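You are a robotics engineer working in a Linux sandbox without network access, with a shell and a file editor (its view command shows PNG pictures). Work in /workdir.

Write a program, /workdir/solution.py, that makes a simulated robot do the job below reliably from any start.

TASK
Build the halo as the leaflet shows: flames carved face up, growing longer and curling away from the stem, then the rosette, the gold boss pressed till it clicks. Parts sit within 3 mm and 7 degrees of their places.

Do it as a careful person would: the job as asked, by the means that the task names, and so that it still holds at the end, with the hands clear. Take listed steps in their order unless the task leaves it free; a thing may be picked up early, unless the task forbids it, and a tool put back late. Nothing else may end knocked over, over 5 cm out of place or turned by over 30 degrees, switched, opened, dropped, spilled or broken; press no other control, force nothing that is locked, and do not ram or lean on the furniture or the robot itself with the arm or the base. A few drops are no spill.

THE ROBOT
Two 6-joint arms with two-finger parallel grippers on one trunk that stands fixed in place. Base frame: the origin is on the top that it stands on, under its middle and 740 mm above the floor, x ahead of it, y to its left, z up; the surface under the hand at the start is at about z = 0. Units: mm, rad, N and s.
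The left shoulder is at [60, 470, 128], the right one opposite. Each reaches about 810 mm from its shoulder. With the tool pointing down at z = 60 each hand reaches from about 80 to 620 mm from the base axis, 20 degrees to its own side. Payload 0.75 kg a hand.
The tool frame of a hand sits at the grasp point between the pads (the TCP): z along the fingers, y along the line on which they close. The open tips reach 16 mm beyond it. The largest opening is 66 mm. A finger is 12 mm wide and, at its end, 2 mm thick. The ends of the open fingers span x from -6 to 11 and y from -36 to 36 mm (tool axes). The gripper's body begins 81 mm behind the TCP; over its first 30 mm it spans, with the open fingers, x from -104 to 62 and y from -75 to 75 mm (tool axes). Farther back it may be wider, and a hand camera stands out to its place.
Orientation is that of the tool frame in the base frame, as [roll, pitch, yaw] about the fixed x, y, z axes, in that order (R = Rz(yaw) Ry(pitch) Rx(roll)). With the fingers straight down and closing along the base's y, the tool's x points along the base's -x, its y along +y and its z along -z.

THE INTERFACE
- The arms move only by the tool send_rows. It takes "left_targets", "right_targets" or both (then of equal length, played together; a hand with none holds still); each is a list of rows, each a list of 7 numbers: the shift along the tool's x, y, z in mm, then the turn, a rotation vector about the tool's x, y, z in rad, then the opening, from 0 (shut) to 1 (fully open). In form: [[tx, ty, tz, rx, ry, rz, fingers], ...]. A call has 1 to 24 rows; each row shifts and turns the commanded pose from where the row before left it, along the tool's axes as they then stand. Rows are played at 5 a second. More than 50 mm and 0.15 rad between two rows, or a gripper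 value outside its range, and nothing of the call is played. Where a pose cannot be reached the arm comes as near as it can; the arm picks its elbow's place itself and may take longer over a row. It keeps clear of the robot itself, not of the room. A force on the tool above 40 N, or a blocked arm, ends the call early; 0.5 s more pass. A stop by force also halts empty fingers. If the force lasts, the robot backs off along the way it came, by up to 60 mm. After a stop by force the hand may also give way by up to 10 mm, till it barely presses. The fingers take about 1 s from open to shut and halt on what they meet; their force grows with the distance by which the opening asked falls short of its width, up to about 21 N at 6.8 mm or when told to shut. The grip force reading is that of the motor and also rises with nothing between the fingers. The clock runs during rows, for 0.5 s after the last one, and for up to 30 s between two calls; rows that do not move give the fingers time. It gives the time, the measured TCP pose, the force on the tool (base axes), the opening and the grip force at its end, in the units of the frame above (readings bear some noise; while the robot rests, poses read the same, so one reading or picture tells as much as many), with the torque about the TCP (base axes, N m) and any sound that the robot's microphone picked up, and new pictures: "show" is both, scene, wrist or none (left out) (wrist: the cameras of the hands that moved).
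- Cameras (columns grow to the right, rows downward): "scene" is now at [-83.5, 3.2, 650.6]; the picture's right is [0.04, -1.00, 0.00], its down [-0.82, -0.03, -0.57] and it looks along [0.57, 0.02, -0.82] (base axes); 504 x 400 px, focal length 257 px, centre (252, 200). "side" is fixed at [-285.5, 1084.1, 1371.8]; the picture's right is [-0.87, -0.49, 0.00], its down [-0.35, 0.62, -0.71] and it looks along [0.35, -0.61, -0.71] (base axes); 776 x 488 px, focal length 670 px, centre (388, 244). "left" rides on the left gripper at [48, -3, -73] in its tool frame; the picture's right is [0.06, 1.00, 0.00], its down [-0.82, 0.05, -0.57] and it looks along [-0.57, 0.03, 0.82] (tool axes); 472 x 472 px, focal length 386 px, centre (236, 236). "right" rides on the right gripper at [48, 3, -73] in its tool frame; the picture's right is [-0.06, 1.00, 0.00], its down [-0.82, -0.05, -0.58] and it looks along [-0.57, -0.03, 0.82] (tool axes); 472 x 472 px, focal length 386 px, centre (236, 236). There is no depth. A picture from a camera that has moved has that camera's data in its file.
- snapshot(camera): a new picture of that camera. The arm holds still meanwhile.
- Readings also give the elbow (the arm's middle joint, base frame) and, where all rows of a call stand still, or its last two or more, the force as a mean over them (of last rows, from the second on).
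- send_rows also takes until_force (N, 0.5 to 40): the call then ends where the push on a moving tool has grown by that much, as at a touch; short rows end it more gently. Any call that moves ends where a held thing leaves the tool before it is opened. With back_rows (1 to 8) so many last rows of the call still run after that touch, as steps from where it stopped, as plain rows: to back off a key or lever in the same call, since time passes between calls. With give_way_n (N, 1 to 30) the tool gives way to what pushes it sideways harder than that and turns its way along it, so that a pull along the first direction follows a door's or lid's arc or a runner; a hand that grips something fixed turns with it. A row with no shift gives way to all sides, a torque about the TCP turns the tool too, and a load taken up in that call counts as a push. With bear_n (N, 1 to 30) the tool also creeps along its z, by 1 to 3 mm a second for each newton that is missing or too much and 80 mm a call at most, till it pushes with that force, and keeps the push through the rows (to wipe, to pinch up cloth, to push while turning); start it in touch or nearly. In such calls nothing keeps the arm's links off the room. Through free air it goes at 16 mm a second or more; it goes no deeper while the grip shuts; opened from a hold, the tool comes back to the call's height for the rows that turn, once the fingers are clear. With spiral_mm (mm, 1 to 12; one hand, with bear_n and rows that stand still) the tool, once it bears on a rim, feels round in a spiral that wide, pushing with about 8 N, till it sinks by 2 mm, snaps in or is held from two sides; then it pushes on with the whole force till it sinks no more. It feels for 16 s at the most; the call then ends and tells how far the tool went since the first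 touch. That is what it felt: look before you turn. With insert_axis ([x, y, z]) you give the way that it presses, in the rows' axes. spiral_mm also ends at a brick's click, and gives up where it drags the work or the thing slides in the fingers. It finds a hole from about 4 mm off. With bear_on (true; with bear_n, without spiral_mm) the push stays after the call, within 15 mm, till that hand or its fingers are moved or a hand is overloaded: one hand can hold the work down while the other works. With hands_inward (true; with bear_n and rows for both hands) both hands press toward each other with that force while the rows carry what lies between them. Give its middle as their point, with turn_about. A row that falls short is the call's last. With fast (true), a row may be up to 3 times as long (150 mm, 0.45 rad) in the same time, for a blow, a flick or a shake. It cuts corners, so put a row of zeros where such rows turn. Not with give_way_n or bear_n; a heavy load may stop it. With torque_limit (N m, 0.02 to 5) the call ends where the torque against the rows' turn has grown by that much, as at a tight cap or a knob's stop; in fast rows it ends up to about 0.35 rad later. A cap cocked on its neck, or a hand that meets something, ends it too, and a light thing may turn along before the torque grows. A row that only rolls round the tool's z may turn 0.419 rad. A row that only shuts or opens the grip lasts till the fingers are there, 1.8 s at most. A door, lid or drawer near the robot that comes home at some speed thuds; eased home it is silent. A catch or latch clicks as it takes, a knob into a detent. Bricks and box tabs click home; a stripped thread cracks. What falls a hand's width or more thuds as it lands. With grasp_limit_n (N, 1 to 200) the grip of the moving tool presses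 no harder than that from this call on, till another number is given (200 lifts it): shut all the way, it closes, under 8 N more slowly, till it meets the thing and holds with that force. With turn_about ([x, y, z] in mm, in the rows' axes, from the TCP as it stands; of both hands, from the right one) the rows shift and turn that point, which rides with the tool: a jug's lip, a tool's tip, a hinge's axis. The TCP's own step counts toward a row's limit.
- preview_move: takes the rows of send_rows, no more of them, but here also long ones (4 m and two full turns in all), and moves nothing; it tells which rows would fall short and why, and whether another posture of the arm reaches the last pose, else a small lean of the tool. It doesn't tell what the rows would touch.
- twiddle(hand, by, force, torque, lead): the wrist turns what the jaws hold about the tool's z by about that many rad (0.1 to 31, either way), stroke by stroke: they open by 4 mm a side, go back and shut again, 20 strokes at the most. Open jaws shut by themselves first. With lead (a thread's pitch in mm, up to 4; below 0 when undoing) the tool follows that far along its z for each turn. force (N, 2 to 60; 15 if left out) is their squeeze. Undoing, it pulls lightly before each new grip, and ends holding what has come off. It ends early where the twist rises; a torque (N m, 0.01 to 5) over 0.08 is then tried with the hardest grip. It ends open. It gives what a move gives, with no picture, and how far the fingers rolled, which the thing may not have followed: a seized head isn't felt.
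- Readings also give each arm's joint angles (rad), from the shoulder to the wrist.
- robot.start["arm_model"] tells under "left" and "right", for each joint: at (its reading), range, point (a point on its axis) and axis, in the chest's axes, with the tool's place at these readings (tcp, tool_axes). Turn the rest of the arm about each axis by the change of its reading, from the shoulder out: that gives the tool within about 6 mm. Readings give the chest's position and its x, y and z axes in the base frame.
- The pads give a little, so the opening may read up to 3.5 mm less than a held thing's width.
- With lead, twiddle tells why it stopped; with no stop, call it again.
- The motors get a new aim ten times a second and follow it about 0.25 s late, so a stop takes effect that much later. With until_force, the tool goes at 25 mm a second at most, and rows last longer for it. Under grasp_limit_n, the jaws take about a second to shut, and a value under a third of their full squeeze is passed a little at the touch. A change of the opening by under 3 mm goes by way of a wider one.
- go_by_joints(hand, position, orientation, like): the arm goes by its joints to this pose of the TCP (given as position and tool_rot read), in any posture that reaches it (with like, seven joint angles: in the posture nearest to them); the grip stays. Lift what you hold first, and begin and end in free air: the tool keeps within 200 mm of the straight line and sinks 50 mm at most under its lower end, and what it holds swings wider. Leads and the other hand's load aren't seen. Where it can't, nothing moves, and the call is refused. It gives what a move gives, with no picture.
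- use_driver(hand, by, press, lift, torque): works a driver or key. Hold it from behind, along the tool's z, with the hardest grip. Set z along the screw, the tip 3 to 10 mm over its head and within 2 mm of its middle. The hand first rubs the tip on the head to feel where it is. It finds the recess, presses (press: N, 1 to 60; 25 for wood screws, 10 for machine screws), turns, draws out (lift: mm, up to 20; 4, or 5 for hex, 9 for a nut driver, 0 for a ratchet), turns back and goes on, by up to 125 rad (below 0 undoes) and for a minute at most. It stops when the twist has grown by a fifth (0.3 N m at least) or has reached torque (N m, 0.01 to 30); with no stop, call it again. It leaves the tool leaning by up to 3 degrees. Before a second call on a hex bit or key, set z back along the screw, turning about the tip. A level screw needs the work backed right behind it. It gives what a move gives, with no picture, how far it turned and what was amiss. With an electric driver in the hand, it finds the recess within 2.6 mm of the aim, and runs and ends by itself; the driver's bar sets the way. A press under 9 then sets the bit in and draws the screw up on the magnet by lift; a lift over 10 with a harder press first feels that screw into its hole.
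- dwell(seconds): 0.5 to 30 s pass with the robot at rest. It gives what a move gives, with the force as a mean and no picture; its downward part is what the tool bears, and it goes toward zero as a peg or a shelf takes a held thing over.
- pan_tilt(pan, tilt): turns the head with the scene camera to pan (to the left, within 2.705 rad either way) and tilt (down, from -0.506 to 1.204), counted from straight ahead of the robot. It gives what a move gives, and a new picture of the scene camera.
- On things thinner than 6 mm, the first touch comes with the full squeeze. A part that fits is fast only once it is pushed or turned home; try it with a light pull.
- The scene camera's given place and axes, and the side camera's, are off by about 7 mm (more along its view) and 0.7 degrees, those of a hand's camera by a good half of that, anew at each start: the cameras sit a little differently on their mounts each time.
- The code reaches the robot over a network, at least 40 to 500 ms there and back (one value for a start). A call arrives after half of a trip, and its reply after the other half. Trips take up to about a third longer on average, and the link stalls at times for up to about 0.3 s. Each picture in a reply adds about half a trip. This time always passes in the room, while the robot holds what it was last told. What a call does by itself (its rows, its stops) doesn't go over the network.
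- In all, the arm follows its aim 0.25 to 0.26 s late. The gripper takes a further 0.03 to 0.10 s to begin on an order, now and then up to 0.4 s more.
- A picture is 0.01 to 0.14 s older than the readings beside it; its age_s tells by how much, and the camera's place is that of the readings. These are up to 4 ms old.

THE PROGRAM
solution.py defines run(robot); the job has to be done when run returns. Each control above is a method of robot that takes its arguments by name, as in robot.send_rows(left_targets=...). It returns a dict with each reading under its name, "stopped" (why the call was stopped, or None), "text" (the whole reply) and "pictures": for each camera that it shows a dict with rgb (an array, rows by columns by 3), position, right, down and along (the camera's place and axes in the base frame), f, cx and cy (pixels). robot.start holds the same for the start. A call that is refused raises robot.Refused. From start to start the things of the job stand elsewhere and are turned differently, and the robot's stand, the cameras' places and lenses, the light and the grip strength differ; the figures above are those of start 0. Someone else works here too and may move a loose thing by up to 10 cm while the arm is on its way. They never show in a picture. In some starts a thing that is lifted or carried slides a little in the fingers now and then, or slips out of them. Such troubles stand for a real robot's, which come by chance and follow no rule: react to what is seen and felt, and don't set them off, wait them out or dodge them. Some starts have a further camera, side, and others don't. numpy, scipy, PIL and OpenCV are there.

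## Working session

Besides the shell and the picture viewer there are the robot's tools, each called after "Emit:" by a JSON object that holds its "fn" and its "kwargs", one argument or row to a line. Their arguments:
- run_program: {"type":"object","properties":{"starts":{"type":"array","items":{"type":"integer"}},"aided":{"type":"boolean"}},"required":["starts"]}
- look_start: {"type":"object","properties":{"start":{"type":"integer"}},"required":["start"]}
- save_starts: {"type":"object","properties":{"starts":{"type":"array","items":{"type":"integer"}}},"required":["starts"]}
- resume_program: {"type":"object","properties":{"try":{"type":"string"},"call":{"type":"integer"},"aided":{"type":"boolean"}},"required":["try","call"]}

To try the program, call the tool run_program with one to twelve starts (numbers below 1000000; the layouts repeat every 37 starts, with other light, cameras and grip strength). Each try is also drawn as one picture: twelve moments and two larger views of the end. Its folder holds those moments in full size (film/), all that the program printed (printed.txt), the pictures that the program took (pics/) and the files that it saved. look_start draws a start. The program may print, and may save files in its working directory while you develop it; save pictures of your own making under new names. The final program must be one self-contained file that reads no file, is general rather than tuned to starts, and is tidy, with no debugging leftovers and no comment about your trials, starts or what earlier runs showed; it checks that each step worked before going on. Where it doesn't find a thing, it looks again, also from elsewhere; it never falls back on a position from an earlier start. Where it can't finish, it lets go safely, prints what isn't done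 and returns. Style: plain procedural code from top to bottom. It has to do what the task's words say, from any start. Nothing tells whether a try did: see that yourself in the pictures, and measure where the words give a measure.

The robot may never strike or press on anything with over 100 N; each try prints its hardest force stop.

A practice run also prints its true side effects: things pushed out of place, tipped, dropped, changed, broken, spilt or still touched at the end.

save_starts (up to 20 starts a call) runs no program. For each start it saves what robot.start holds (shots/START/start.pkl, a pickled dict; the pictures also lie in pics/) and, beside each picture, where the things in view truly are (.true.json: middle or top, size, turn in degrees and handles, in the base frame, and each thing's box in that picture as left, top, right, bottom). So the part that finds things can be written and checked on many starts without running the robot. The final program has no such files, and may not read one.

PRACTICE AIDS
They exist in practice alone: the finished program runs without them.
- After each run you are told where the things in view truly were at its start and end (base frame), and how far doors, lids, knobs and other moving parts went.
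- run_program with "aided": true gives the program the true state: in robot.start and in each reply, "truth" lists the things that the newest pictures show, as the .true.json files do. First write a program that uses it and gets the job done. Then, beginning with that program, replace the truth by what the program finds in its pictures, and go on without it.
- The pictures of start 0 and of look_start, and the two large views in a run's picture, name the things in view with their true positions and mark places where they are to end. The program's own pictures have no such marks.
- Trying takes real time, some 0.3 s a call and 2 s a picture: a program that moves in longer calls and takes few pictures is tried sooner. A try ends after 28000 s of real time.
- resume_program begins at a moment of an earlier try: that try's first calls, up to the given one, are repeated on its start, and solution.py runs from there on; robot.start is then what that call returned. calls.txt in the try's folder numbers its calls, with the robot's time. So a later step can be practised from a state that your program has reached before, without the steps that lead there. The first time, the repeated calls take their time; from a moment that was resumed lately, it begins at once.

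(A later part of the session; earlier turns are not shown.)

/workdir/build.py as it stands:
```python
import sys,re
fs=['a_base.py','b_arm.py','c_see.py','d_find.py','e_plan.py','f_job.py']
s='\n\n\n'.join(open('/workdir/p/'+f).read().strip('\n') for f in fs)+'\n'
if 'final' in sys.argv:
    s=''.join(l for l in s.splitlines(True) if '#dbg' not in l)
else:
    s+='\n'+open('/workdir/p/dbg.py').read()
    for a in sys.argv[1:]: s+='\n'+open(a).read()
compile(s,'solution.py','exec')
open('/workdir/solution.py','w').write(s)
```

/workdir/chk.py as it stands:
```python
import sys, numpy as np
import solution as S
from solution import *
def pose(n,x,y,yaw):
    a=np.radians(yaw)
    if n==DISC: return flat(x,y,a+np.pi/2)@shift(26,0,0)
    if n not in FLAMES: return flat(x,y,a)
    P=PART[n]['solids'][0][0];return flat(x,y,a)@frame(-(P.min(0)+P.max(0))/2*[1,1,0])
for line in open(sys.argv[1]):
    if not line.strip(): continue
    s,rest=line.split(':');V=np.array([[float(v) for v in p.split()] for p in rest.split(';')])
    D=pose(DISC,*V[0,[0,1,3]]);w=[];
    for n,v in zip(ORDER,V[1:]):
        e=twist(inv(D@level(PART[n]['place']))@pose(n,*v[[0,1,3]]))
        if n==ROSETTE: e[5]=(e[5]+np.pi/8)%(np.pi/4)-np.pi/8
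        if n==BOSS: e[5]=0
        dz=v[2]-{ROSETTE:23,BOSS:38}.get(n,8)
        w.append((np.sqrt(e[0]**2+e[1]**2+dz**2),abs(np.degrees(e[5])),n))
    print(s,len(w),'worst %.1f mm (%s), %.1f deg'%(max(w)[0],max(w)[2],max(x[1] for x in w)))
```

Emit:
{"fn": "run_program", "kwargs": {
  "starts": [212,213,214,215,216,217,218,219,220,221,222,223]
}}

```text
start 212: the program ran to its end; ended at 1369 s after 393 calls; force stops 0; side effects: none; picture: runs/042_start212/film.png
truly, at the start (base frame, mm): halo disc middle [323.0, -23.0, 19.0], turned 80.0 degrees; crown flame middle [425.0, -366.0, 8.0], turned 38.0 degrees; left long flame middle [353.0, 125.0, 8.0], turned 164.0 degrees; right long flame middle [314.0, -228.0, 8.0], turned -72.0 degrees; left medium flame middle [194.0, 253.0, 8.0], turned 171.0 degrees; right medium flame middle [183.0, 129.0, 8.0], turned 56.0 degrees; left short flame middle [276.0, -465.0, 8.0], turned 157.0 degrees; right short flame middle [325.0, 248.0, 8.0], turned -104.0 degrees; left tiny flame middle [40.0, 293.0, 8.0], turned 91.0 degrees; right tiny flame middle [99.0, 7.0, 8.0], turned 144.0 degrees; lotus rosette middle [139.0, -196.0, 7.0], turned -95.0 degrees; gold boss middle [189.0, 351.0, 9.0], turned -10.0 degrees; lantern roof middle [315.0, 545.0, 32.0], turned -90.0 degrees; bud finial middle [190.0, 450.0, 21.0], turned -90.0 degrees; battery candle middle [190.0, 650.0, 31.0], turned -90.0 degrees; lantern leaflet middle [569.0, 790.0, 133.0], turned -90.0 degrees
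truly, at the end (base frame, mm): halo disc middle [205.0, -5.0, 19.0], turned -72.0 degrees; crown flame middle [323.0, 33.0, 8.0], turned 18.0 degrees; left long flame middle [287.0, 75.0, 8.0], turned 55.0 degrees; right long flame middle [318.0, -22.0, 8.0], turned -18.0 degrees; left medium flame middle [232.0, 88.0, 8.0], turned 90.0 degrees; right medium flame middle [281.0, -66.0, 8.0], turned -54.0 degrees; left short flame middle [183.0, 69.0, 8.0], turned 126.0 degrees; right short flame middle [230.0, -77.0, 8.0], turned -90.0 degrees; left tiny flame middle [159.0, 27.0, 8.0], turned 161.0 degrees; right tiny flame middle [186.0, -58.0, 8.0], turned -126.0 degrees; lotus rosette middle [229.0, 3.0, 23.0], turned -72.0 degrees; gold boss middle [229.0, 3.0, 38.0], turned -24.0 degrees; lantern roof middle [315.0, 545.0, 32.0], turned -90.0 degrees; bud finial middle [190.0, 450.0, 21.0], turned -90.0 degrees; battery candle middle [190.0, 650.0, 31.0], turned -90.0 degrees; lantern base middle [285.0, 790.0, 20.0], turned -90.0 degrees
The right short flame did not go in and is laid down again.
The halo is built and the boss has clicked.

start 213: the program ran to its end; ended at 1508 s after 431 calls; force stops 0; side effects: none; picture: runs/042_start213/film.png
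truly, at the start (base frame, mm): halo disc middle [295.0, 1.0, 19.0], turned -96.0 degrees; crown flame middle [279.0, -342.0, 8.0], turned 95.0 degrees; left long flame middle [242.0, 168.0, 8.0], turned -42.0 degrees; right long flame middle [457.0, -349.0, 8.0], turned -164.0 degrees; left medium flame middle [425.0, 255.0, 8.0], turned -105.0 degrees; right medium flame middle [161.0, 341.0, 8.0], turned 50.0 degrees; left short flame middle [298.0, -160.0, 8.0], turned -166.0 degrees; right short flame middle [334.0, 129.0, 8.0], turned 174.0 degrees; left tiny flame middle [450.0, 151.0, 8.0], turned 10.0 degrees; right tiny flame middle [436.0, -139.0, 8.0], turned -98.0 degrees; lotus rosette middle [207.0, -178.0, 7.0], turned -52.0 degrees; gold boss middle [456.0, 13.0, 9.0], turned 177.0 degrees; halo leaflet middle [601.0, -3.0, 133.0], turned -90.0 degrees
truly, at the end (base frame, mm): halo disc middle [168.0, -2.0, 19.0], turned -71.0 degrees; crown flame middle [286.0, 38.0, 8.0], turned 18.0 degrees; left long flame middle [249.0, 79.0, 8.0], turned 54.0 degrees; right long flame middle [282.0, -17.0, 8.0], turned -18.0 degrees; left medium flame middle [194.0, 92.0, 8.0], turned 91.0 degrees; right medium flame middle [246.0, -61.0, 8.0], turned -53.0 degrees; left short flame middle [146.0, 71.0, 8.0], turned 127.0 degrees; right short flame middle [196.0, -74.0, 8.0], turned -88.0 degrees; left tiny flame middle [122.0, 30.0, 8.0], turned 163.0 degrees; right tiny flame middle [151.0, -55.0, 8.0], turned -124.0 degrees; lotus rosette middle [193.0, 6.0, 23.0], turned -26.0 degrees; gold boss middle [193.0, 6.0, 38.0], turned 103.0 degrees; bud finial middle [240.0, 450.0, 21.0], turned -90.0 degrees; lantern roof middle [365.0, 545.0, 32.0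], turned -90.0 degrees; battery candle middle [240.0, 650.0, 31.0], turned -90.0 degrees; lantern base middle [335.0, 790.0, 20.0], turned -90.0 degrees
The halo is built and the boss has clicked.

start 214: the program ran to its end; ended at 1174 s after 333 calls; force stops 0; side effects: none; picture: runs/042_start214/film.png
truly, at the start (base frame, mm): halo disc middle [299.0, -54.0, 19.0], turned 94.0 degrees; crown flame middle [417.0, -284.0, 8.0], turned 82.0 degrees; left long flame middle [222.0, 146.0, 8.0], turned 138.0 degrees; right long flame middle [84.0, -81.0, 8.0], turned 109.0 degrees; left medium flame middle [480.0, 289.0, 8.0], turned 81.0 degrees; right medium flame middle [400.0, 387.0, 8.0], turned 93.0 degrees; left short flame middle [285.0, -226.0, 8.0], turned 152.0 degrees; right short flame middle [122.0, 144.0, 8.0], turned 64.0 degrees; left tiny flame middle [346.0, 117.0, 8.0], turned 92.0 degrees; right tiny flame middle [187.0, -234.0, 8.0], turned -61.0 degrees; lotus rosette middle [433.0, -179.0, 7.0], turned 62.0 degrees; gold boss middle [428.0, 61.0, 9.0], turned -179.0 degrees; lantern roof middle [365.0, 545.0, 32.0], turned -90.0 degrees; bud finial middle [240.0, 450.0, 21.0], turned -90.0 degrees; battery candle middle [240.0, 650.0, 31.0], turned -90.0 degrees; lantern base middle [335.0, 790.0, 20.0], turned -90.0 degrees
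truly, at the end (base frame, mm): halo disc middle [217.0, -13.0, 19.0], turned 72.0 degrees; crown flame middle [99.0, 26.0, 8.0], turned 161.0 degrees; left long flame middle [104.0, -29.0, 8.0], turned -162.0 degrees; right long flame middle [135.0, 67.0, 8.0], turned 126.0 degrees; left medium flame middle [140.0, -73.0, 8.0], turned -126.0 degrees; right medium flame middle [190.0, 81.0, 8.0], turned 90.0 degrees; left short flame middle [191.0, -85.0, 8.0], turned -90.0 degrees; right short flame middle [238.0, 61.0, 8.0], turned 55.0 degrees; left tiny flame middle [235.0, -66.0, 8.0], turned -54.0 degrees; right tiny flame middle [263.0, 20.0, 8.0], turned 19.0 degrees; lotus rosette middle [192.0, -4.0, 23.0], turned 117.0 degrees; gold boss middle [192.0, -5.0, 38.0], turned 156.0 degrees; bud finial middle [240.0, 450.0, 21.0], turned -90.0 degrees; lantern roof middle [365.0, 545.0, 32.0], turned -90.0 degrees; battery candle middle [240.0, 650.0, 31.0], turned -90.0 degrees; lantern base middle [335.0, 790.0, 20.0], turned -90.0 degrees
The halo is built and the boss has clicked.

start 215: the program ran to its end; ended at 1549 s after 415 calls; force stops 0; side effects: none; picture: runs/042_start215/film.png
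truly, at the start (base frame, mm): halo disc middle [221.0, -49.0, 19.0], turned -77.0 degrees; crown flame middle [346.0, -435.0, 8.0], turned -28.0 degrees; left long flame middle [276.0, 296.0, 8.0], turned -107.0 degrees; right long flame middle [333.0, -258.0, 8.0], turned -68.0 degrees; left medium flame middle [233.0, 81.0, 8.0], turned 179.0 degrees; right medium flame middle [355.0, 149.0, 8.0], turned 32.0 degrees; left short flame middle [208.0, -196.0, 8.0], turned -95.0 degrees; right short flame middle [58.0, 197.0, 8.0], turned -42.0 degrees; left tiny flame middle [433.0, 14.0, 8.0], turned 30.0 degrees; right tiny flame middle [394.0, -137.0, 8.0], turned -125.0 degrees; lotus rosette middle [428.0, -294.0, 7.0], turned 90.0 degrees; gold boss middle [183.0, 138.0, 9.0], turned -7.0 degrees; halo leaflet middle [619.0, -7.0, 133.0], turned -89.0 degrees
truly, at the end (base frame, mm): halo disc middle [186.0, -11.0, 19.0], turned -71.0 degrees; crown flame middle [303.0, 30.0, 8.0], turned 20.0 degrees; left long flame middle [266.0, 71.0, 8.0], turned 56.0 degrees; right long flame middle [299.0, -25.0, 8.0], turned -16.0 degrees; left medium flame middle [211.0, 84.0, 8.0], turned 92.0 degrees; right medium flame middle [263.0, -70.0, 8.0], turned -53.0 degrees; left short flame middle [163.0, 63.0, 8.0], turned 127.0 degrees; right short flame middle [213.0, -82.0, 8.0], turned -89.0 degrees; left tiny flame middle [139.0, 21.0, 8.0], turned 163.0 degrees; right tiny flame middle [168.0, -64.0, 8.0], turned -125.0 degrees; lotus rosette middle [210.0, -2.0, 23.0], turned 154.0 degrees; gold boss middle [210.0, -2.0, 38.0], turned -26.0 degrees; bud finial middle [240.0, 450.0, 21.0], turned -90.0 degrees; lantern roof middle [365.0, 545.0, 32.0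], turned -90.0 degrees; battery candle middle [240.0, 650.0, 31.0], turned -90.0 degrees; lantern base middle [335.0, 790.0, 20.0], turned -90.0 degrees
The right short flame did not go in and is laid down again.
The left tiny flame did not go in and is laid down again.
The halo is built and the boss has clicked.

start 216: the program ran to its end; ended at 1640 s after 450 calls; force stops 0; side effects: none; picture: runs/042_start216/film.png
truly, at the start (base frame, mm): halo disc middle [218.0, -30.0, 19.0], turned -146.0 degrees; crown flame middle [278.0, -466.0, 8.0], turned -70.0 degrees; left long flame middle [416.0, 77.0, 8.0], turned -36.0 degrees; right long flame middle [583.0, -321.0, 8.0], turned -127.0 degrees; left medium flame middle [323.0, 402.0, 8.0], turned 17.0 degrees; right medium flame middle [337.0, 203.0, 8.0], turned 159.0 degrees; left short flame middle [273.0, -333.0, 8.0], turned -149.0 degrees; right short flame middle [281.0, 125.0, 8.0], turned -167.0 degrees; left tiny flame middle [435.0, 264.0, 8.0], turned -18.0 degrees; right tiny flame middle [300.0, -239.0, 8.0], turned -7.0 degrees; lotus rosette middle [371.0, -491.0, 7.0], turned 164.0 degrees; gold boss middle [356.0, 305.0, 9.0], turned -90.0 degrees; lantern roof middle [365.0, 545.0, 32.0], turned -90.0 degrees; bud finial middle [240.0, 450.0, 21.0], turned -90.0 degrees; battery candle middle [240.0, 650.0, 31.0], turned -90.0 degrees; lantern leaflet middle [618.0, 790.0, 133.0], turned -90.0 degrees
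truly, at the end (base frame, mm): halo disc middle [233.0, -15.0, 19.0], turned 72.0 degrees; crown flame middle [115.0, 23.0, 8.0], turned 162.0 degrees; left long flame middle [120.0, -32.0, 8.0], turned -162.0 degrees; right long flame middle [151.0, 64.0, 8.0], turned 126.0 degrees; left medium flame middle [157.0, -76.0, 8.0], turned -126.0 degrees; right medium flame middle [206.0, 79.0, 8.0], turned 90.0 degrees; left short flame middle [208.0, -87.0, 8.0], turned -90.0 degrees; right short flame middle [254.0, 59.0, 8.0], turned 54.0 degrees; left tiny flame middle [252.0, -68.0, 8.0], turned -54.0 degrees; right tiny flame middle [279.0, 17.0, 8.0], turned 18.0 degrees; lotus rosette middle [208.0, -7.0, 23.0], turned -107.0 degrees; gold boss middle [208.0, -7.0, 38.0], turned -150.0 degrees; bud finial middle [240.0, 450.0, 21.0], turned -90.0 degrees; lantern roof middle [365.0, 545.0, 32.0], turned -90.0 degrees; battery candle middle [240.0, 650.0, 31.0], turned -90.0 degrees; lantern base middle [335.0, 790.0, 20.0], turned -90.0 degrees
The crown flame did not go in and is laid down again.
The crown flame did not go in and is laid down again.
The crown flame did not go in and is laid down again.
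The halo is built and the boss has clicked.

start 217: the program ran to its end; ended at 1344 s after 372 calls; force stops 0; side effects: none; picture: runs/042_start217/film.png
truly, at the start (base frame, mm): halo disc middle [176.0, 41.0, 19.0], turned 162.0 degrees; crown flame middle [251.0, -396.0, 8.0], turned -47.0 degrees; left long flame middle [448.0, 248.0, 8.0], turned -139.0 degrees; right long flame middle [402.0, -196.0, 8.0], turned 3.0 degrees; left medium flame middle [439.0, -3.0, 8.0], turned -125.0 degrees; right medium flame middle [349.0, 14.0, 8.0], turned 174.0 degrees; left short flame middle [111.0, -197.0, 8.0], turned -55.0 degrees; right short flame middle [329.0, 238.0, 8.0], turned -43.0 degrees; left tiny flame middle [470.0, 380.0, 8.0], turned -85.0 degrees; right tiny flame middle [449.0, -94.0, 8.0], turned 9.0 degrees; lotus rosette middle [424.0, -380.0, 7.0], turned 52.0 degrees; gold boss middle [228.0, 342.0, 9.0], turned -54.0 degrees; halo leaflet middle [619.0, -10.0, 133.0], turned -90.0 degrees
truly, at the end (base frame, mm): halo disc middle [188.0, -14.0, 19.0], turned -41.0 degrees; crown flame middle [269.0, 80.0, 8.0], turned 50.0 degrees; left long flame middle [217.0, 97.0, 8.0], turned 85.0 degrees; right long flame middle [294.0, 31.0, 8.0], turned 14.0 degrees; left medium flame middle [163.0, 80.0, 8.0], turned 121.0 degrees; right medium flame middle [285.0, -25.0, 8.0], turned -23.0 degrees; left short flame middle [132.0, 38.0, 8.0], turned 157.0 degrees; right short flame middle [248.0, -62.0, 8.0], turned -59.0 degrees; left tiny flame middle [133.0, -10.0, 8.0], turned -167.0 degrees; right tiny flame middle [200.0, -69.0, 8.0], turned -95.0 degrees; lotus rosette middle [205.0, 6.0, 23.0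], turned 94.0 degrees; gold boss middle [205.0, 6.0, 38.0], turned -89.0 degrees; bud finial middle [240.0, 450.0, 21.0], turned -90.0 degrees; lantern roof middle [365.0, 545.0, 32.0], turned -90.0 degrees; battery candle middle [240.0, 650.0, 31.0], turned -90.0 degrees; lantern base middle [335.0, 790.0, 20.0], turned -90.0 degrees
The halo is built and the boss has clicked.

start 218: the program ran to its end; ended at 1326 s after 372 calls; force stops 0; side effects: none; picture: runs/042_start218/film.png
truly, at the start (base frame, mm): halo disc middle [324.0, -31.0, 19.0], turned -136.0 degrees; crown flame middle [328.0, -398.0, 8.0], turned 168.0 degrees; left long flame middle [391.0, 160.0, 8.0], turned 86.0 degrees; right long flame middle [153.0, -226.0, 8.0], turned -137.0 degrees; left medium flame middle [437.0, 334.0, 8.0], turned 41.0 degrees; right medium flame middle [196.0, 254.0, 8.0], turned -125.0 degrees; left short flame middle [287.0, -203.0, 8.0], turned -16.0 degrees; right short flame middle [97.0, 26.0, 8.0], turned -151.0 degrees; left tiny flame middle [248.0, 148.0, 8.0], turned 128.0 degrees; right tiny flame middle [460.0, -352.0, 8.0], turned 105.0 degrees; lotus rosette middle [407.0, -200.0, 7.0], turned -58.0 degrees; gold boss middle [329.0, 271.0, 9.0], turned -80.0 degrees; lantern roof middle [365.0, 545.0, 32.0], turned -90.0 degrees; bud finial middle [240.0, 450.0, 21.0], turned -90.0 degrees; battery candle middle [240.0, 650.0, 31.0], turned -90.0 degrees; lantern base middle [335.0, 790.0, 20.0], turned -90.0 degrees
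truly, at the end (base frame, mm): halo disc middle [204.0, 21.0, 19.0], turned -178.0 degrees; crown flame middle [208.0, -103.0, 8.0], turned -87.0 degrees; left long flame middle [258.0, -80.0, 8.0], turned -53.0 degrees; right long flame middle [157.0, -83.0, 8.0], turned -123.0 degrees; left medium flame middle [286.0, -30.0, 8.0], turned -17.0 degrees; right medium flame middle [125.0, -36.0, 8.0], turned -159.0 degrees; left short flame middle [280.0, 22.0, 8.0], turned 20.0 degrees; right short flame middle [127.0, 16.0, 8.0], turned 165.0 degrees; left tiny flame middle [247.0, 57.0, 8.0], turned 56.0 degrees; right tiny flame middle [158.0, 53.0, 8.0], turned 128.0 degrees; lotus rosette middle [204.0, -4.0, 23.0], turned -43.0 degrees; gold boss middle [205.0, -5.0, 38.0], turned -116.0 degrees; bud finial middle [240.0, 450.0, 21.0], turned -90.0 degrees; lantern roof middle [365.0, 545.0, 32.0], turned -90.0 degrees; battery candle middle [240.0, 650.0, 31.0], turned -90.0 degrees; lantern base middle [335.0, 790.0, 20.0], turned -90.0 degrees
The halo is built and the boss has clicked.

start 219: the program ran to its end; ended at 1751 s after 456 calls; force stops 0; side effects: none; picture: runs/042_start219/film.png
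truly, at the start (base frame, mm): halo disc middle [224.0, -45.0, 19.0], turned -105.0 degrees; crown flame middle [117.0, -320.0, 8.0], turned 85.0 degrees; left long flame middle [372.0, 121.0, 8.0], turned 159.0 degrees; right long flame middle [241.0, -349.0, 8.0], turned 155.0 degrees; left medium flame middle [149.0, 180.0, 8.0], turned -132.0 degrees; right medium flame middle [250.0, 118.0, 8.0], turned 87.0 degrees; left short flame middle [382.0, -256.0, 8.0], turned 91.0 degrees; right short flame middle [368.0, 230.0, 8.0], turned -91.0 degrees; left tiny flame middle [381.0, -16.0, 8.0], turned 101.0 degrees; right tiny flame middle [176.0, -230.0, 8.0], turned -167.0 degrees; lotus rosette middle [350.0, -469.0, 7.0], turned 60.0 degrees; gold boss middle [405.0, -127.0, 9.0], turned -13.0 degrees; lantern roof middle [315.0, 495.0, 32.0], turned -90.0 degrees; bud finial middle [190.0, 400.0, 21.0], turned -90.0 degrees; battery candle middle [190.0, 600.0, 31.0], turned -90.0 degrees; lantern leaflet middle [569.0, 740.0, 133.0], turned -90.0 degrees
truly, at the end (base frame, mm): halo disc middle [211.0, -37.0, 19.0], turned 34.0 degrees; crown flame middle [142.0, 67.0, 8.0], turned 124.0 degrees; left long flame middle [112.0, 21.0, 8.0], turned 159.0 degrees; right long flame middle [196.0, 77.0, 8.0], turned 89.0 degrees; left medium flame middle [113.0, -36.0, 8.0], turned -165.0 degrees; right medium flame middle [248.0, 54.0, 8.0], turned 53.0 degrees; left short flame middle [146.0, -77.0, 8.0], turned -128.0 degrees; right short flame middle [273.0, 8.0, 8.0], turned 16.0 degrees; left tiny flame middle [192.0, -90.0, 8.0], turned -92.0 degrees; right tiny flame middle [267.0, -40.0, 8.0], turned -20.0 degrees; lotus rosette middle [196.0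, -15.0, 23.0], turned 125.0 degrees; gold boss middle [196.0, -15.0, 38.0], turned 17.0 degrees; lantern roof middle [315.0, 495.0, 32.0], turned -90.0 degrees; bud finial middle [190.0, 400.0, 21.0], turned -90.0 degrees; battery candle middle [190.0, 600.0, 31.0], turned -90.0 degrees; lantern base middle [285.0, 740.0, 20.0], turned -90.0 degrees
The crown flame did not go in and is laid down again.
The crown flame did not go in and is laid down again.
The right short flame did not go in and is laid down again.
The halo is built and the boss has clicked.

start 220: the program ran to its end; ended at 1530 s after 446 calls; force stops 0; side effects: none; picture: runs/042_start220/film.png
truly, at the start (base frame, mm): halo disc middle [133.0, -112.0, 19.0], turned 91.0 degrees; crown flame middle [372.0, -534.0, 8.0], turned -179.0 degrees; left long flame middle [464.0, -4.0, 8.0], turned -162.0 degrees; right long flame middle [325.0, -265.0, 8.0], turned 88.0 degrees; left medium flame middle [222.0, 19.0, 8.0], turned -114.0 degrees; right medium flame middle [579.0, 51.0, 8.0], turned 179.0 degrees; left short flame middle [379.0, -358.0, 8.0], turned -176.0 degrees; right short flame middle [366.0, 20.0, 8.0], turned 66.0 degrees; left tiny flame middle [451.0, -86.0, 8.0], turned 130.0 degrees; right tiny flame middle [288.0, -165.0, 8.0], turned -133.0 degrees; lotus rosette middle [131.0, -237.0, 7.0], turned 37.0 degrees; gold boss middle [181.0, 205.0, 9.0], turned 12.0 degrees; bud finial middle [240.0, 250.0, 21.0], turned -90.0 degrees; halo leaflet middle [609.0, -292.0, 133.0], turned -90.0 degrees; lantern roof middle [365.0, 345.0, 32.0], turned -90.0 degrees
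truly, at the end (base frame, mm): halo disc middle [186.0, -25.0, 19.0], turned -33.0 degrees; crown flame middle [253.0, 79.0, 8.0], turned 58.0 degrees; left long flame middle [199.0, 88.0, 8.0], turned 93.0 degrees; right long flame middle [284.0, 33.0, 8.0], turned 21.0 degrees; left medium flame middle [148.0, 65.0, 8.0], turned 128.0 degrees; right medium flame middle [283.0, -24.0, 8.0], turned -15.0 degrees; left short flame middle [123.0, 19.0, 8.0], turned 164.0 degrees; right short flame middle [252.0, -65.0, 8.0], turned -51.0 degrees; left tiny flame middle [130.0, -29.0, 8.0], turned -160.0 degrees; right tiny flame middle [205.0, -78.0, 8.0], turned -87.0 degrees; lotus rosette middle [200.0, -3.0, 23.0], turned 57.0 degrees; gold boss middle [200.0, -3.0, 38.0], turned 11.0 degrees; battery candle middle [240.0, 450.0, 31.0], turned -90.0 degrees; lantern roof middle [365.0, 345.0, 32.0], turned -90.0 degrees; lantern base middle [335.0, 590.0, 20.0], turned -90.0 degrees; bud finial middle [240.0, 250.0, 21.0], turned -90.0 degrees
The crown flame did not go in and is laid down again.
The left short flame did not go in and is laid down again.
The halo is built and the boss has clicked.

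start 221: the program ran to its end; ended at 1703 s after 485 calls; force stops 0; side effects: none; picture: runs/042_start221/film.png
truly, at the start (base frame, mm): halo disc middle [277.0, 6.0, 19.0], turned 69.0 degrees; crown flame middle [132.0, -202.0, 8.0], turned -105.0 degrees; left long flame middle [356.0, 170.0, 8.0], turned 92.0 degrees; right long flame middle [447.0, 14.0, 8.0], turned 39.0 degrees; left medium flame middle [261.0, 332.0, 8.0], turned -81.0 degrees; right medium flame middle [185.0, 202.0, 8.0], turned -128.0 degrees; left short flame middle [237.0, -323.0, 8.0], turned 170.0 degrees; right short flame middle [344.0, 298.0, 8.0], turned -45.0 degrees; left tiny flame middle [455.0, 214.0, 8.0], turned 142.0 degrees; right tiny flame middle [486.0, -320.0, 8.0], turned -158.0 degrees; lotus rosette middle [330.0, -175.0, 7.0], turned 130.0 degrees; gold boss middle [579.0, 263.0, 9.0], turned 163.0 degrees; halo leaflet middle [619.0, -10.0, 133.0], turned -90.0 degrees
truly, at the end (base frame, mm): halo disc middle [185.0, -8.0, 19.0], turned -75.0 degrees; crown flame middle [305.0, 25.0, 8.0], turned 16.0 degrees; left long flame middle [271.0, 68.0, 8.0], turned 52.0 degrees; right long flame middle [297.0, -30.0, 8.0], turned -20.0 degrees; left medium flame middle [216.0, 84.0, 8.0], turned 87.0 degrees; right medium flame middle [259.0, -72.0, 8.0], turned -57.0 degrees; left short flame middle [167.0, 67.0, 8.0], turned 123.0 degrees; right short flame middle [207.0, -81.0, 8.0], turned -93.0 degrees; left tiny flame middle [141.0, 26.0, 8.0], turned 159.0 degrees; right tiny flame middle [164.0, -60.0, 8.0], turned -129.0 degrees; lotus rosette middle [210.0, -1.0, 23.0], turned 150.0 degrees; gold boss middle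 [210.0, -1.0, 38.0], turned 77.0 degrees; bud finial middle [240.0, 450.0, 21.0], turned -90.0 degrees; lantern roof middle [365.0, 545.0, 32.0], turned -90.0 degrees; battery candle middle [240.0, 650.0, 31.0], turned -90.0 degrees; lantern base middle [335.0, 790.0, 20.0], turned -90.0 degrees
The left tiny flame has slipped out of the fingers.
The halo is built and the boss has clicked.

start 222: the program ran to its end; ended at 1502 s after 447 calls; force stops 1, the hardest at 42 N; side effects: none; picture: runs/042_start222/film.png
truly, at the start (base frame, mm): halo disc middle [376.0, -36.0, 19.0], turned -89.0 degrees; crown flame middle [186.0, -173.0, 8.0], turned -125.0 degrees; left long flame middle [385.0, 131.0, 8.0], turned 155.0 degrees; right long flame middle [543.0, -360.0, 8.0], turned -121.0 degrees; left medium flame middle [147.0, 108.0, 8.0], turned 78.0 degrees; right medium flame middle [210.0, 351.0, 8.0], turned -70.0 degrees; left short flame middle [346.0, -247.0, 8.0], turned 21.0 degrees; right short flame middle [413.0, 258.0, 8.0], turned 99.0 degrees; left tiny flame middle [228.0, 92.0, 8.0], turned -72.0 degrees; right tiny flame middle [357.0, -359.0, 8.0], turned 19.0 degrees; lotus rosette middle [232.0, -43.0, 7.0], turned 48.0 degrees; gold boss middle [439.0, 322.0, 9.0], turned -112.0 degrees; halo leaflet middle [616.0, 0.0, 133.0], turned -91.0 degrees
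truly, at the end (base frame, mm): halo disc middle [174.0, -16.0, 19.0], turned -73.0 degrees; crown flame middle [293.0, 20.0, 8.0], turned 18.0 degrees; left long flame middle [258.0, 62.0, 8.0], turned 54.0 degrees; right long flame middle [287.0, -35.0, 8.0], turned -18.0 degrees; left medium flame middle [203.0, 77.0, 8.0], turned 89.0 degrees; right medium flame middle [249.0, -78.0, 8.0], turned -55.0 degrees; left short flame middle [154.0, 58.0, 8.0], turned 124.0 degrees; right short flame middle [198.0, -89.0, 8.0], turned -91.0 degrees; left tiny flame middle [129.0, 17.0, 8.0], turned 160.0 degrees; right tiny flame middle [155.0, -69.0, 8.0], turned -127.0 degrees; lotus rosette middle [199.0, -9.0, 23.0], turned 152.0 degrees; gold boss middle [199.0, -9.0, 38.0], turned -166.0 degrees; bud finial middle [240.0, 450.0, 21.0], turned -90.0 degrees; lantern roof middle [365.0, 545.0, 32.0], turned -90.0 degrees; battery candle middle [240.0, 650.0, 31.0], turned -90.0 degrees; lantern base middle [335.0, 790.0, 20.0], turned -90.0 degrees
The right short flame did not go in and is laid down again.
The right tiny flame did not go in and is laid down again.
The halo is built and the boss has clicked.

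start 223: the program ran to its end; ended at 1402 s after 407 calls; force stops 0; side effects: none; picture: runs/042_start223/film.png
truly, at the start (base frame, mm): halo disc middle [319.0, -10.0, 19.0], turned -90.0 degrees; crown flame middle [157.0, -110.0, 8.0], turned 72.0 degrees; left long flame middle [455.0, 149.0, 8.0], turned 94.0 degrees; right long flame middle [351.0, -168.0, 8.0], turned 50.0 degrees; left medium flame middle [136.0, 5.0, 8.0], turned -163.0 degrees; right medium flame middle [449.0, 342.0, 8.0], turned 106.0 degrees; left short flame middle [469.0, -71.0, 8.0], turned 64.0 degrees; right short flame middle [174.0, 129.0, 8.0], turned 9.0 degrees; left tiny flame middle [329.0, 324.0, 8.0], turned 51.0 degrees; right tiny flame middle [277.0, -357.0, 8.0], turned 128.0 degrees; lotus rosette middle [206.0, -233.0, 7.0], turned -157.0 degrees; gold boss middle [375.0, 130.0, 9.0], turned 79.0 degrees; halo leaflet middle [619.0, -10.0, 133.0], turned -90.0 degrees
truly, at the end (base frame, mm): halo disc middle [230.0, 14.0, 19.0], turned 109.0 degrees; crown flame middle [113.0, -26.0, 8.0], turned -162.0 degrees; left long flame middle [150.0, -67.0, 8.0], turned -126.0 degrees; right long flame middle [117.0, 29.0, 8.0], turned 162.0 degrees; left medium flame middle [205.0, -80.0, 8.0], turned -89.0 degrees; right medium flame middle [153.0, 73.0, 8.0], turned 126.0 degrees; left short flame middle [253.0, -59.0, 8.0], turned -53.0 degrees; right short flame middle [203.0, 86.0, 8.0], turned 92.0 degrees; left tiny flame middle [277.0, -17.0, 8.0], turned -17.0 degrees; right tiny flame middle [248.0, 68.0, 8.0], turned 56.0 degrees; lotus rosette middle [206.0, 6.0, 23.0], turned -116.0 degrees; gold boss middle [206.0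, 6.0, 38.0], turned 64.0 degrees; bud finial middle [240.0, 450.0, 21.0], turned -90.0 degrees; lantern roof middle [365.0, 545.0, 32.0], turned -90.0 degrees; battery candle middle [240.0, 650.0, 31.0], turned -90.0 degrees; lantern base middle [335.0, 790.0, 20.0], turned -90.0 degrees
The right long flame did not go in and is laid down again.
The halo is built and the boss has clicked.
```

```bash
cd /workdir && cat > end042.txt <<'E'
212: 205 -5 19 -72;323 33 8 18;287 75 8 55;318 -22 8 -18;232 88 8 90;281 -66 8 -54;183 69 8 126;230 -77 8 -90;159 27 8 161;186 -58 8 -126;229 3 23 -72;229 3 38 -24
213: 168 -2 19 -71;286 38 8 18;249 79 8 54;282 -17 8 -18;194 92 8 91;246 -61 8 -53;146 71 8 127;196 -74 8 -88;122 30 8 163;151 -55 8 -124;193 6 23 -26;193 6 38 103
214: 217 -13 19 72;99 26 8 161;104 -29 8 -162;135 67 8 126;140 -73 8 -126;190 81 8 90;191 -85 8 -90;238 61 8 55;235 -66 8 -54;263 20 8 19;192 -4 23 117;192 -5 38 156
215: 186 -11 19 -71;303 30 8 20;266 71 8 56;299 -25 8 -16;211 84 8 92;263 -70 8 -53;163 63 8 127;213 -82 8 -89;139 21 8 163;168 -64 8 -125;210 -2 23 154;210 -2 38 -26
216: 233 -15 19 72;115 23 8 162;120 -32 8 -162;151 64 8 126;157 -76 8 -126;206 79 8 90;208 -87 8 -90;254 59 8 54;252 -68 8 -54;279 17 8 18;208 -7 23 -107;208 -7 38 -150
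217: 188 -14 19 -41;269 80 8 50;217 97 8 85;294 31 8 14;163 80 8 121;285 -25 8 -23;132 38 8 157;248 -62 8 -59;133 -10 8 -167;200 -69 8 -95;205 6 23 94;205 6 38 -89
218: 204 21 19 -178;208 -103 8 -87;258 -80 8 -53;157 -83 8 -123;286 -30 8 -17;125 -36 8 -159;280 22 8 20;127 16 8 165;247 57 8 56;158 53 8 128;204 -4 23 -43;205 -5 38 -116
219: 211 -37 19 34;142 67 8 124;112 21 8 159;196 77 8 89;113 -36 8 -165;248 54 8 53;146 -77 8 -128;273 8 8 16;192 -90 8 -92;267 -40 8 -20;196 -15 23 125;196 -15 38 17
220: 186 -25 19 -33;253 79 8 58;199 88 8 93;284 33 8 21;148 65 8 128;283 -24 8 -15;123 19 8 164;252 -65 8 -51;130 -29 8 -160;205 -78 8 -87;200 -3 23 57;200 -3 38 11
221: 185 -8 19 -75;305 25 8 16;271 68 8 52;297 -30 8 -20;216 84 8 87;259 -72 8 -57;167 67 8 123;207 -81 8 -93;141 26 8 159;164 -60 8 -129;210 -1 23 150;210 -1 38 77
222: 174 -16 19 -73;293 20 8 18;258 62 8 54;287 -35 8 -18;203 77 8 89;249 -78 8 -55;154 58 8 124;198 -89 8 -91;129 17 8 160;155 -69 8 -127;199 -9 23 152;199 -9 38 -166
223: 230 14 19 109;113 -26 8 -162;150 -67 8 -126;117 29 8 162;205 -80 8 -89;153 73 8 126;253 -59 8 -53;203 86 8 92;277 -17 8 -17;248 68 8 56;206 6 23 -116;206 6 38 64
E
python3 chk.py end042.txt; grep -v "send_rows$\|pan_tilt$\|go_by_joints$" runs/042_start222/calls.txt | head; ls runs/042_start222 runs/042_start222/film; cat runs/042_start222/printed.txt
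```

```text
212 11 worst 1.1 mm (right short flame), 1.0 deg
213 11 worst 1.0 mm (left short flame), 1.0 deg
214 11 worst 1.0 mm (rosette), 1.0 deg
215 11 worst 1.0 mm (right short flame), 1.0 deg
216 11 worst 1.3 mm (right long flame), 1.0 deg
217 11 worst 1.2 mm (left tiny flame), 1.0 deg
218 11 worst 1.3 mm (rosette), 1.0 deg
219 11 worst 1.2 mm (left long flame), 1.0 deg
220 11 worst 0.8 mm (left long flame), 1.0 deg
221 11 worst 0.7 mm (right short flame), 1.0 deg
222 11 worst 1.7 mm (left long flame), 1.0 deg
223 11 worst 0.8 mm (crown flame), 1.0 deg
runs/042_start222:
calls.txt
film
film.png
pics
printed.txt
solution.py

runs/042_start222/film:
00_0s.png
01_75s.png
02_128s.png
03_227s.png
04_331s.png
05_531s.png
06_624s.png
07_819s.png
08_953s.png
09_1253s.png
10_1345s.png
11_1502s.png
The right short flame did not go in and is laid down again.
The right tiny flame did not go in and is laid down again.
The halo is built and the boss has clicked.
```

View /workdir/runs/042_start222/film.png

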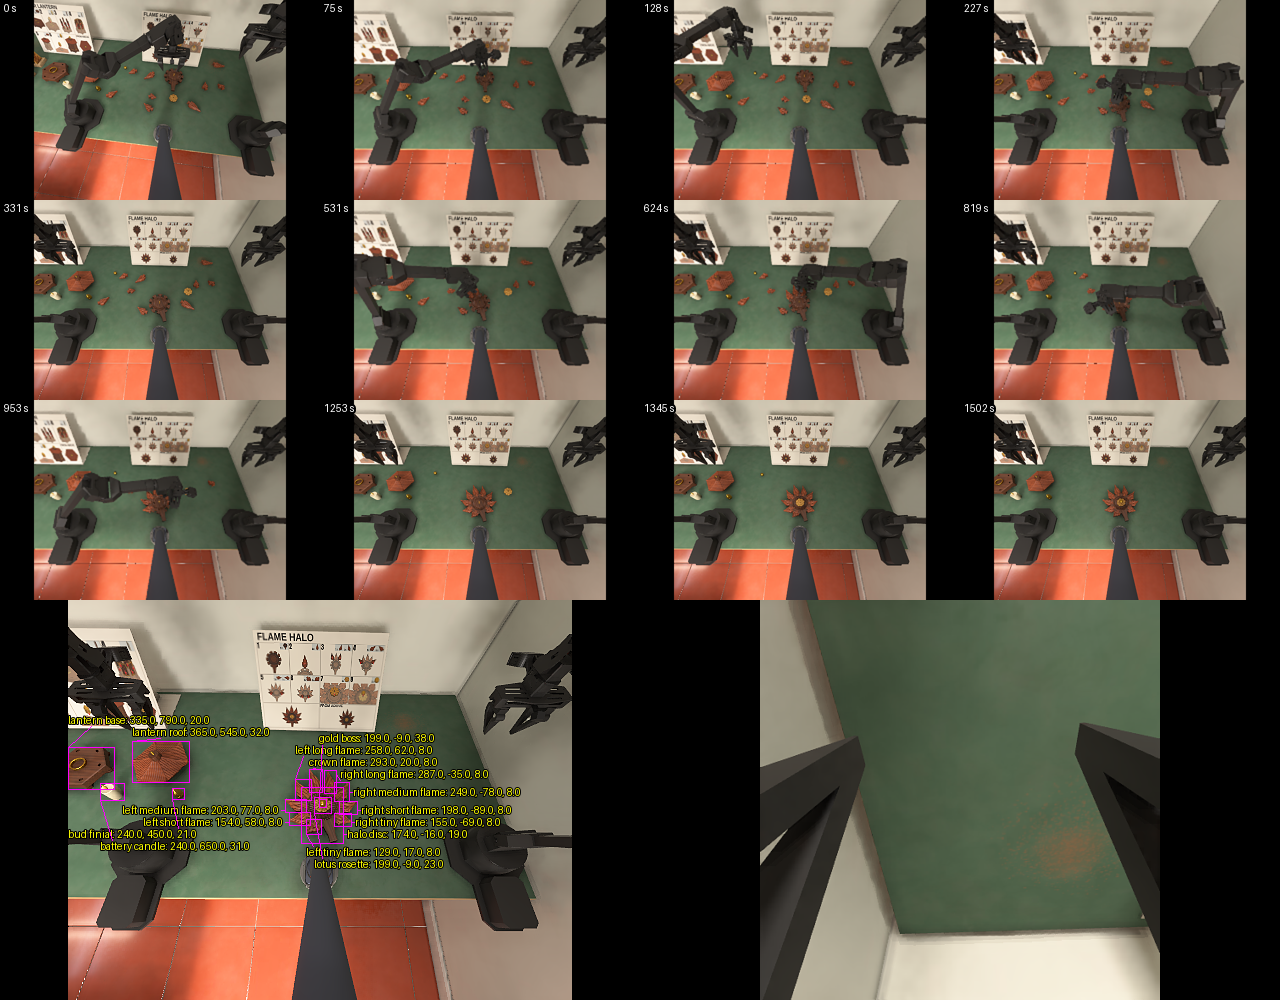

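```bash
cd /workdir && cp solution.py solution_042.py && python3 build.py && python3 - <<'E'
import json,glob,os
L=[l.split() for l in open('runs/042_start222/calls.txt')]
print(L[:3],len(L))
print(open(sorted(glob.glob('runs/042_start222/pics/*.json'))[50]).read())
E
```

```text
[['1', '4.5', 's', 'send_rows'], ['2', '6.9', 's', 'send_rows'], ['3', '8.0', 's', 'pan_tilt']] 447
{"position": [-93.1, 0.1, 641.0], "right": [0.0019, -1.0, 0.0], "down": [-0.8906, -0.0017, -0.4548], "along": [0.4548, 0.0009, -0.8906], "f": 222.8, "cx": 252.0, "cy": 200.0, "age_s": 0.117}
```

Emit:
{"fn": "run_program", "kwargs": {
  "starts": [222],
  "aided": true
}}

```text
start 222: the program ran to its end; ended at 1819 s after 559 calls; force stops 2, the hardest at 53 N; side effects: none; picture: runs/043_start222/film.png
truly, at the start (base frame, mm): halo disc middle [376.0, -36.0, 19.0], turned -89.0 degrees; crown flame middle [186.0, -173.0, 8.0], turned -125.0 degrees; left long flame middle [385.0, 131.0, 8.0], turned 155.0 degrees; right long flame middle [543.0, -360.0, 8.0], turned -121.0 degrees; left medium flame middle [147.0, 108.0, 8.0], turned 78.0 degrees; right medium flame middle [210.0, 351.0, 8.0], turned -70.0 degrees; left short flame middle [346.0, -247.0, 8.0], turned 21.0 degrees; right short flame middle [413.0, 258.0, 8.0], turned 99.0 degrees; left tiny flame middle [228.0, 92.0, 8.0], turned -72.0 degrees; right tiny flame middle [357.0, -359.0, 8.0], turned 19.0 degrees; lotus rosette middle [232.0, -43.0, 7.0], turned 48.0 degrees; gold boss middle [439.0, 322.0, 9.0], turned -112.0 degrees; halo leaflet middle [616.0, 0.0, 133.0], turned -91.0 degrees
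truly, at the end (base frame, mm): halo disc middle [174.0, -10.0, 19.0], turned -74.0 degrees; crown flame middle [293.0, 25.0, 8.0], turned 16.0 degrees; left long flame middle [258.0, 68.0, 8.0], turned 52.0 degrees; right long flame middle [287.0, -29.0, 8.0], turned -20.0 degrees; left medium flame middle [203.0, 83.0, 8.0], turned 88.0 degrees; right medium flame middle [249.0, -72.0, 8.0], turned -56.0 degrees; left short flame middle [155.0, 65.0, 8.0], turned 124.0 degrees; right short flame middle [198.0, -82.0, 8.0], turned -92.0 degrees; left tiny flame middle [129.0, 24.0, 8.0], turned 160.0 degrees; right tiny flame middle [154.0, -62.0, 8.0], turned -128.0 degrees; lotus rosette middle [199.0, -2.0, 23.0], turned 152.0 degrees; gold boss middle [199.0, -2.0, 38.0], turned -141.0 degrees; bud finial middle [240.0, 450.0, 21.0], turned -90.0 degrees; lantern roof middle [365.0, 545.0, 32.0], turned -90.0 degrees; battery candle middle [240.0, 650.0, 31.0], turned -90.0 degrees; lantern base middle [335.0, 790.0, 20.0], turned -90.0 degrees
The left short flame did not go in and is laid down again.
The right short flame did not go in and is laid down again.
The right tiny flame did not go in and is laid down again.
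The halo is built and the boss has clicked.
```

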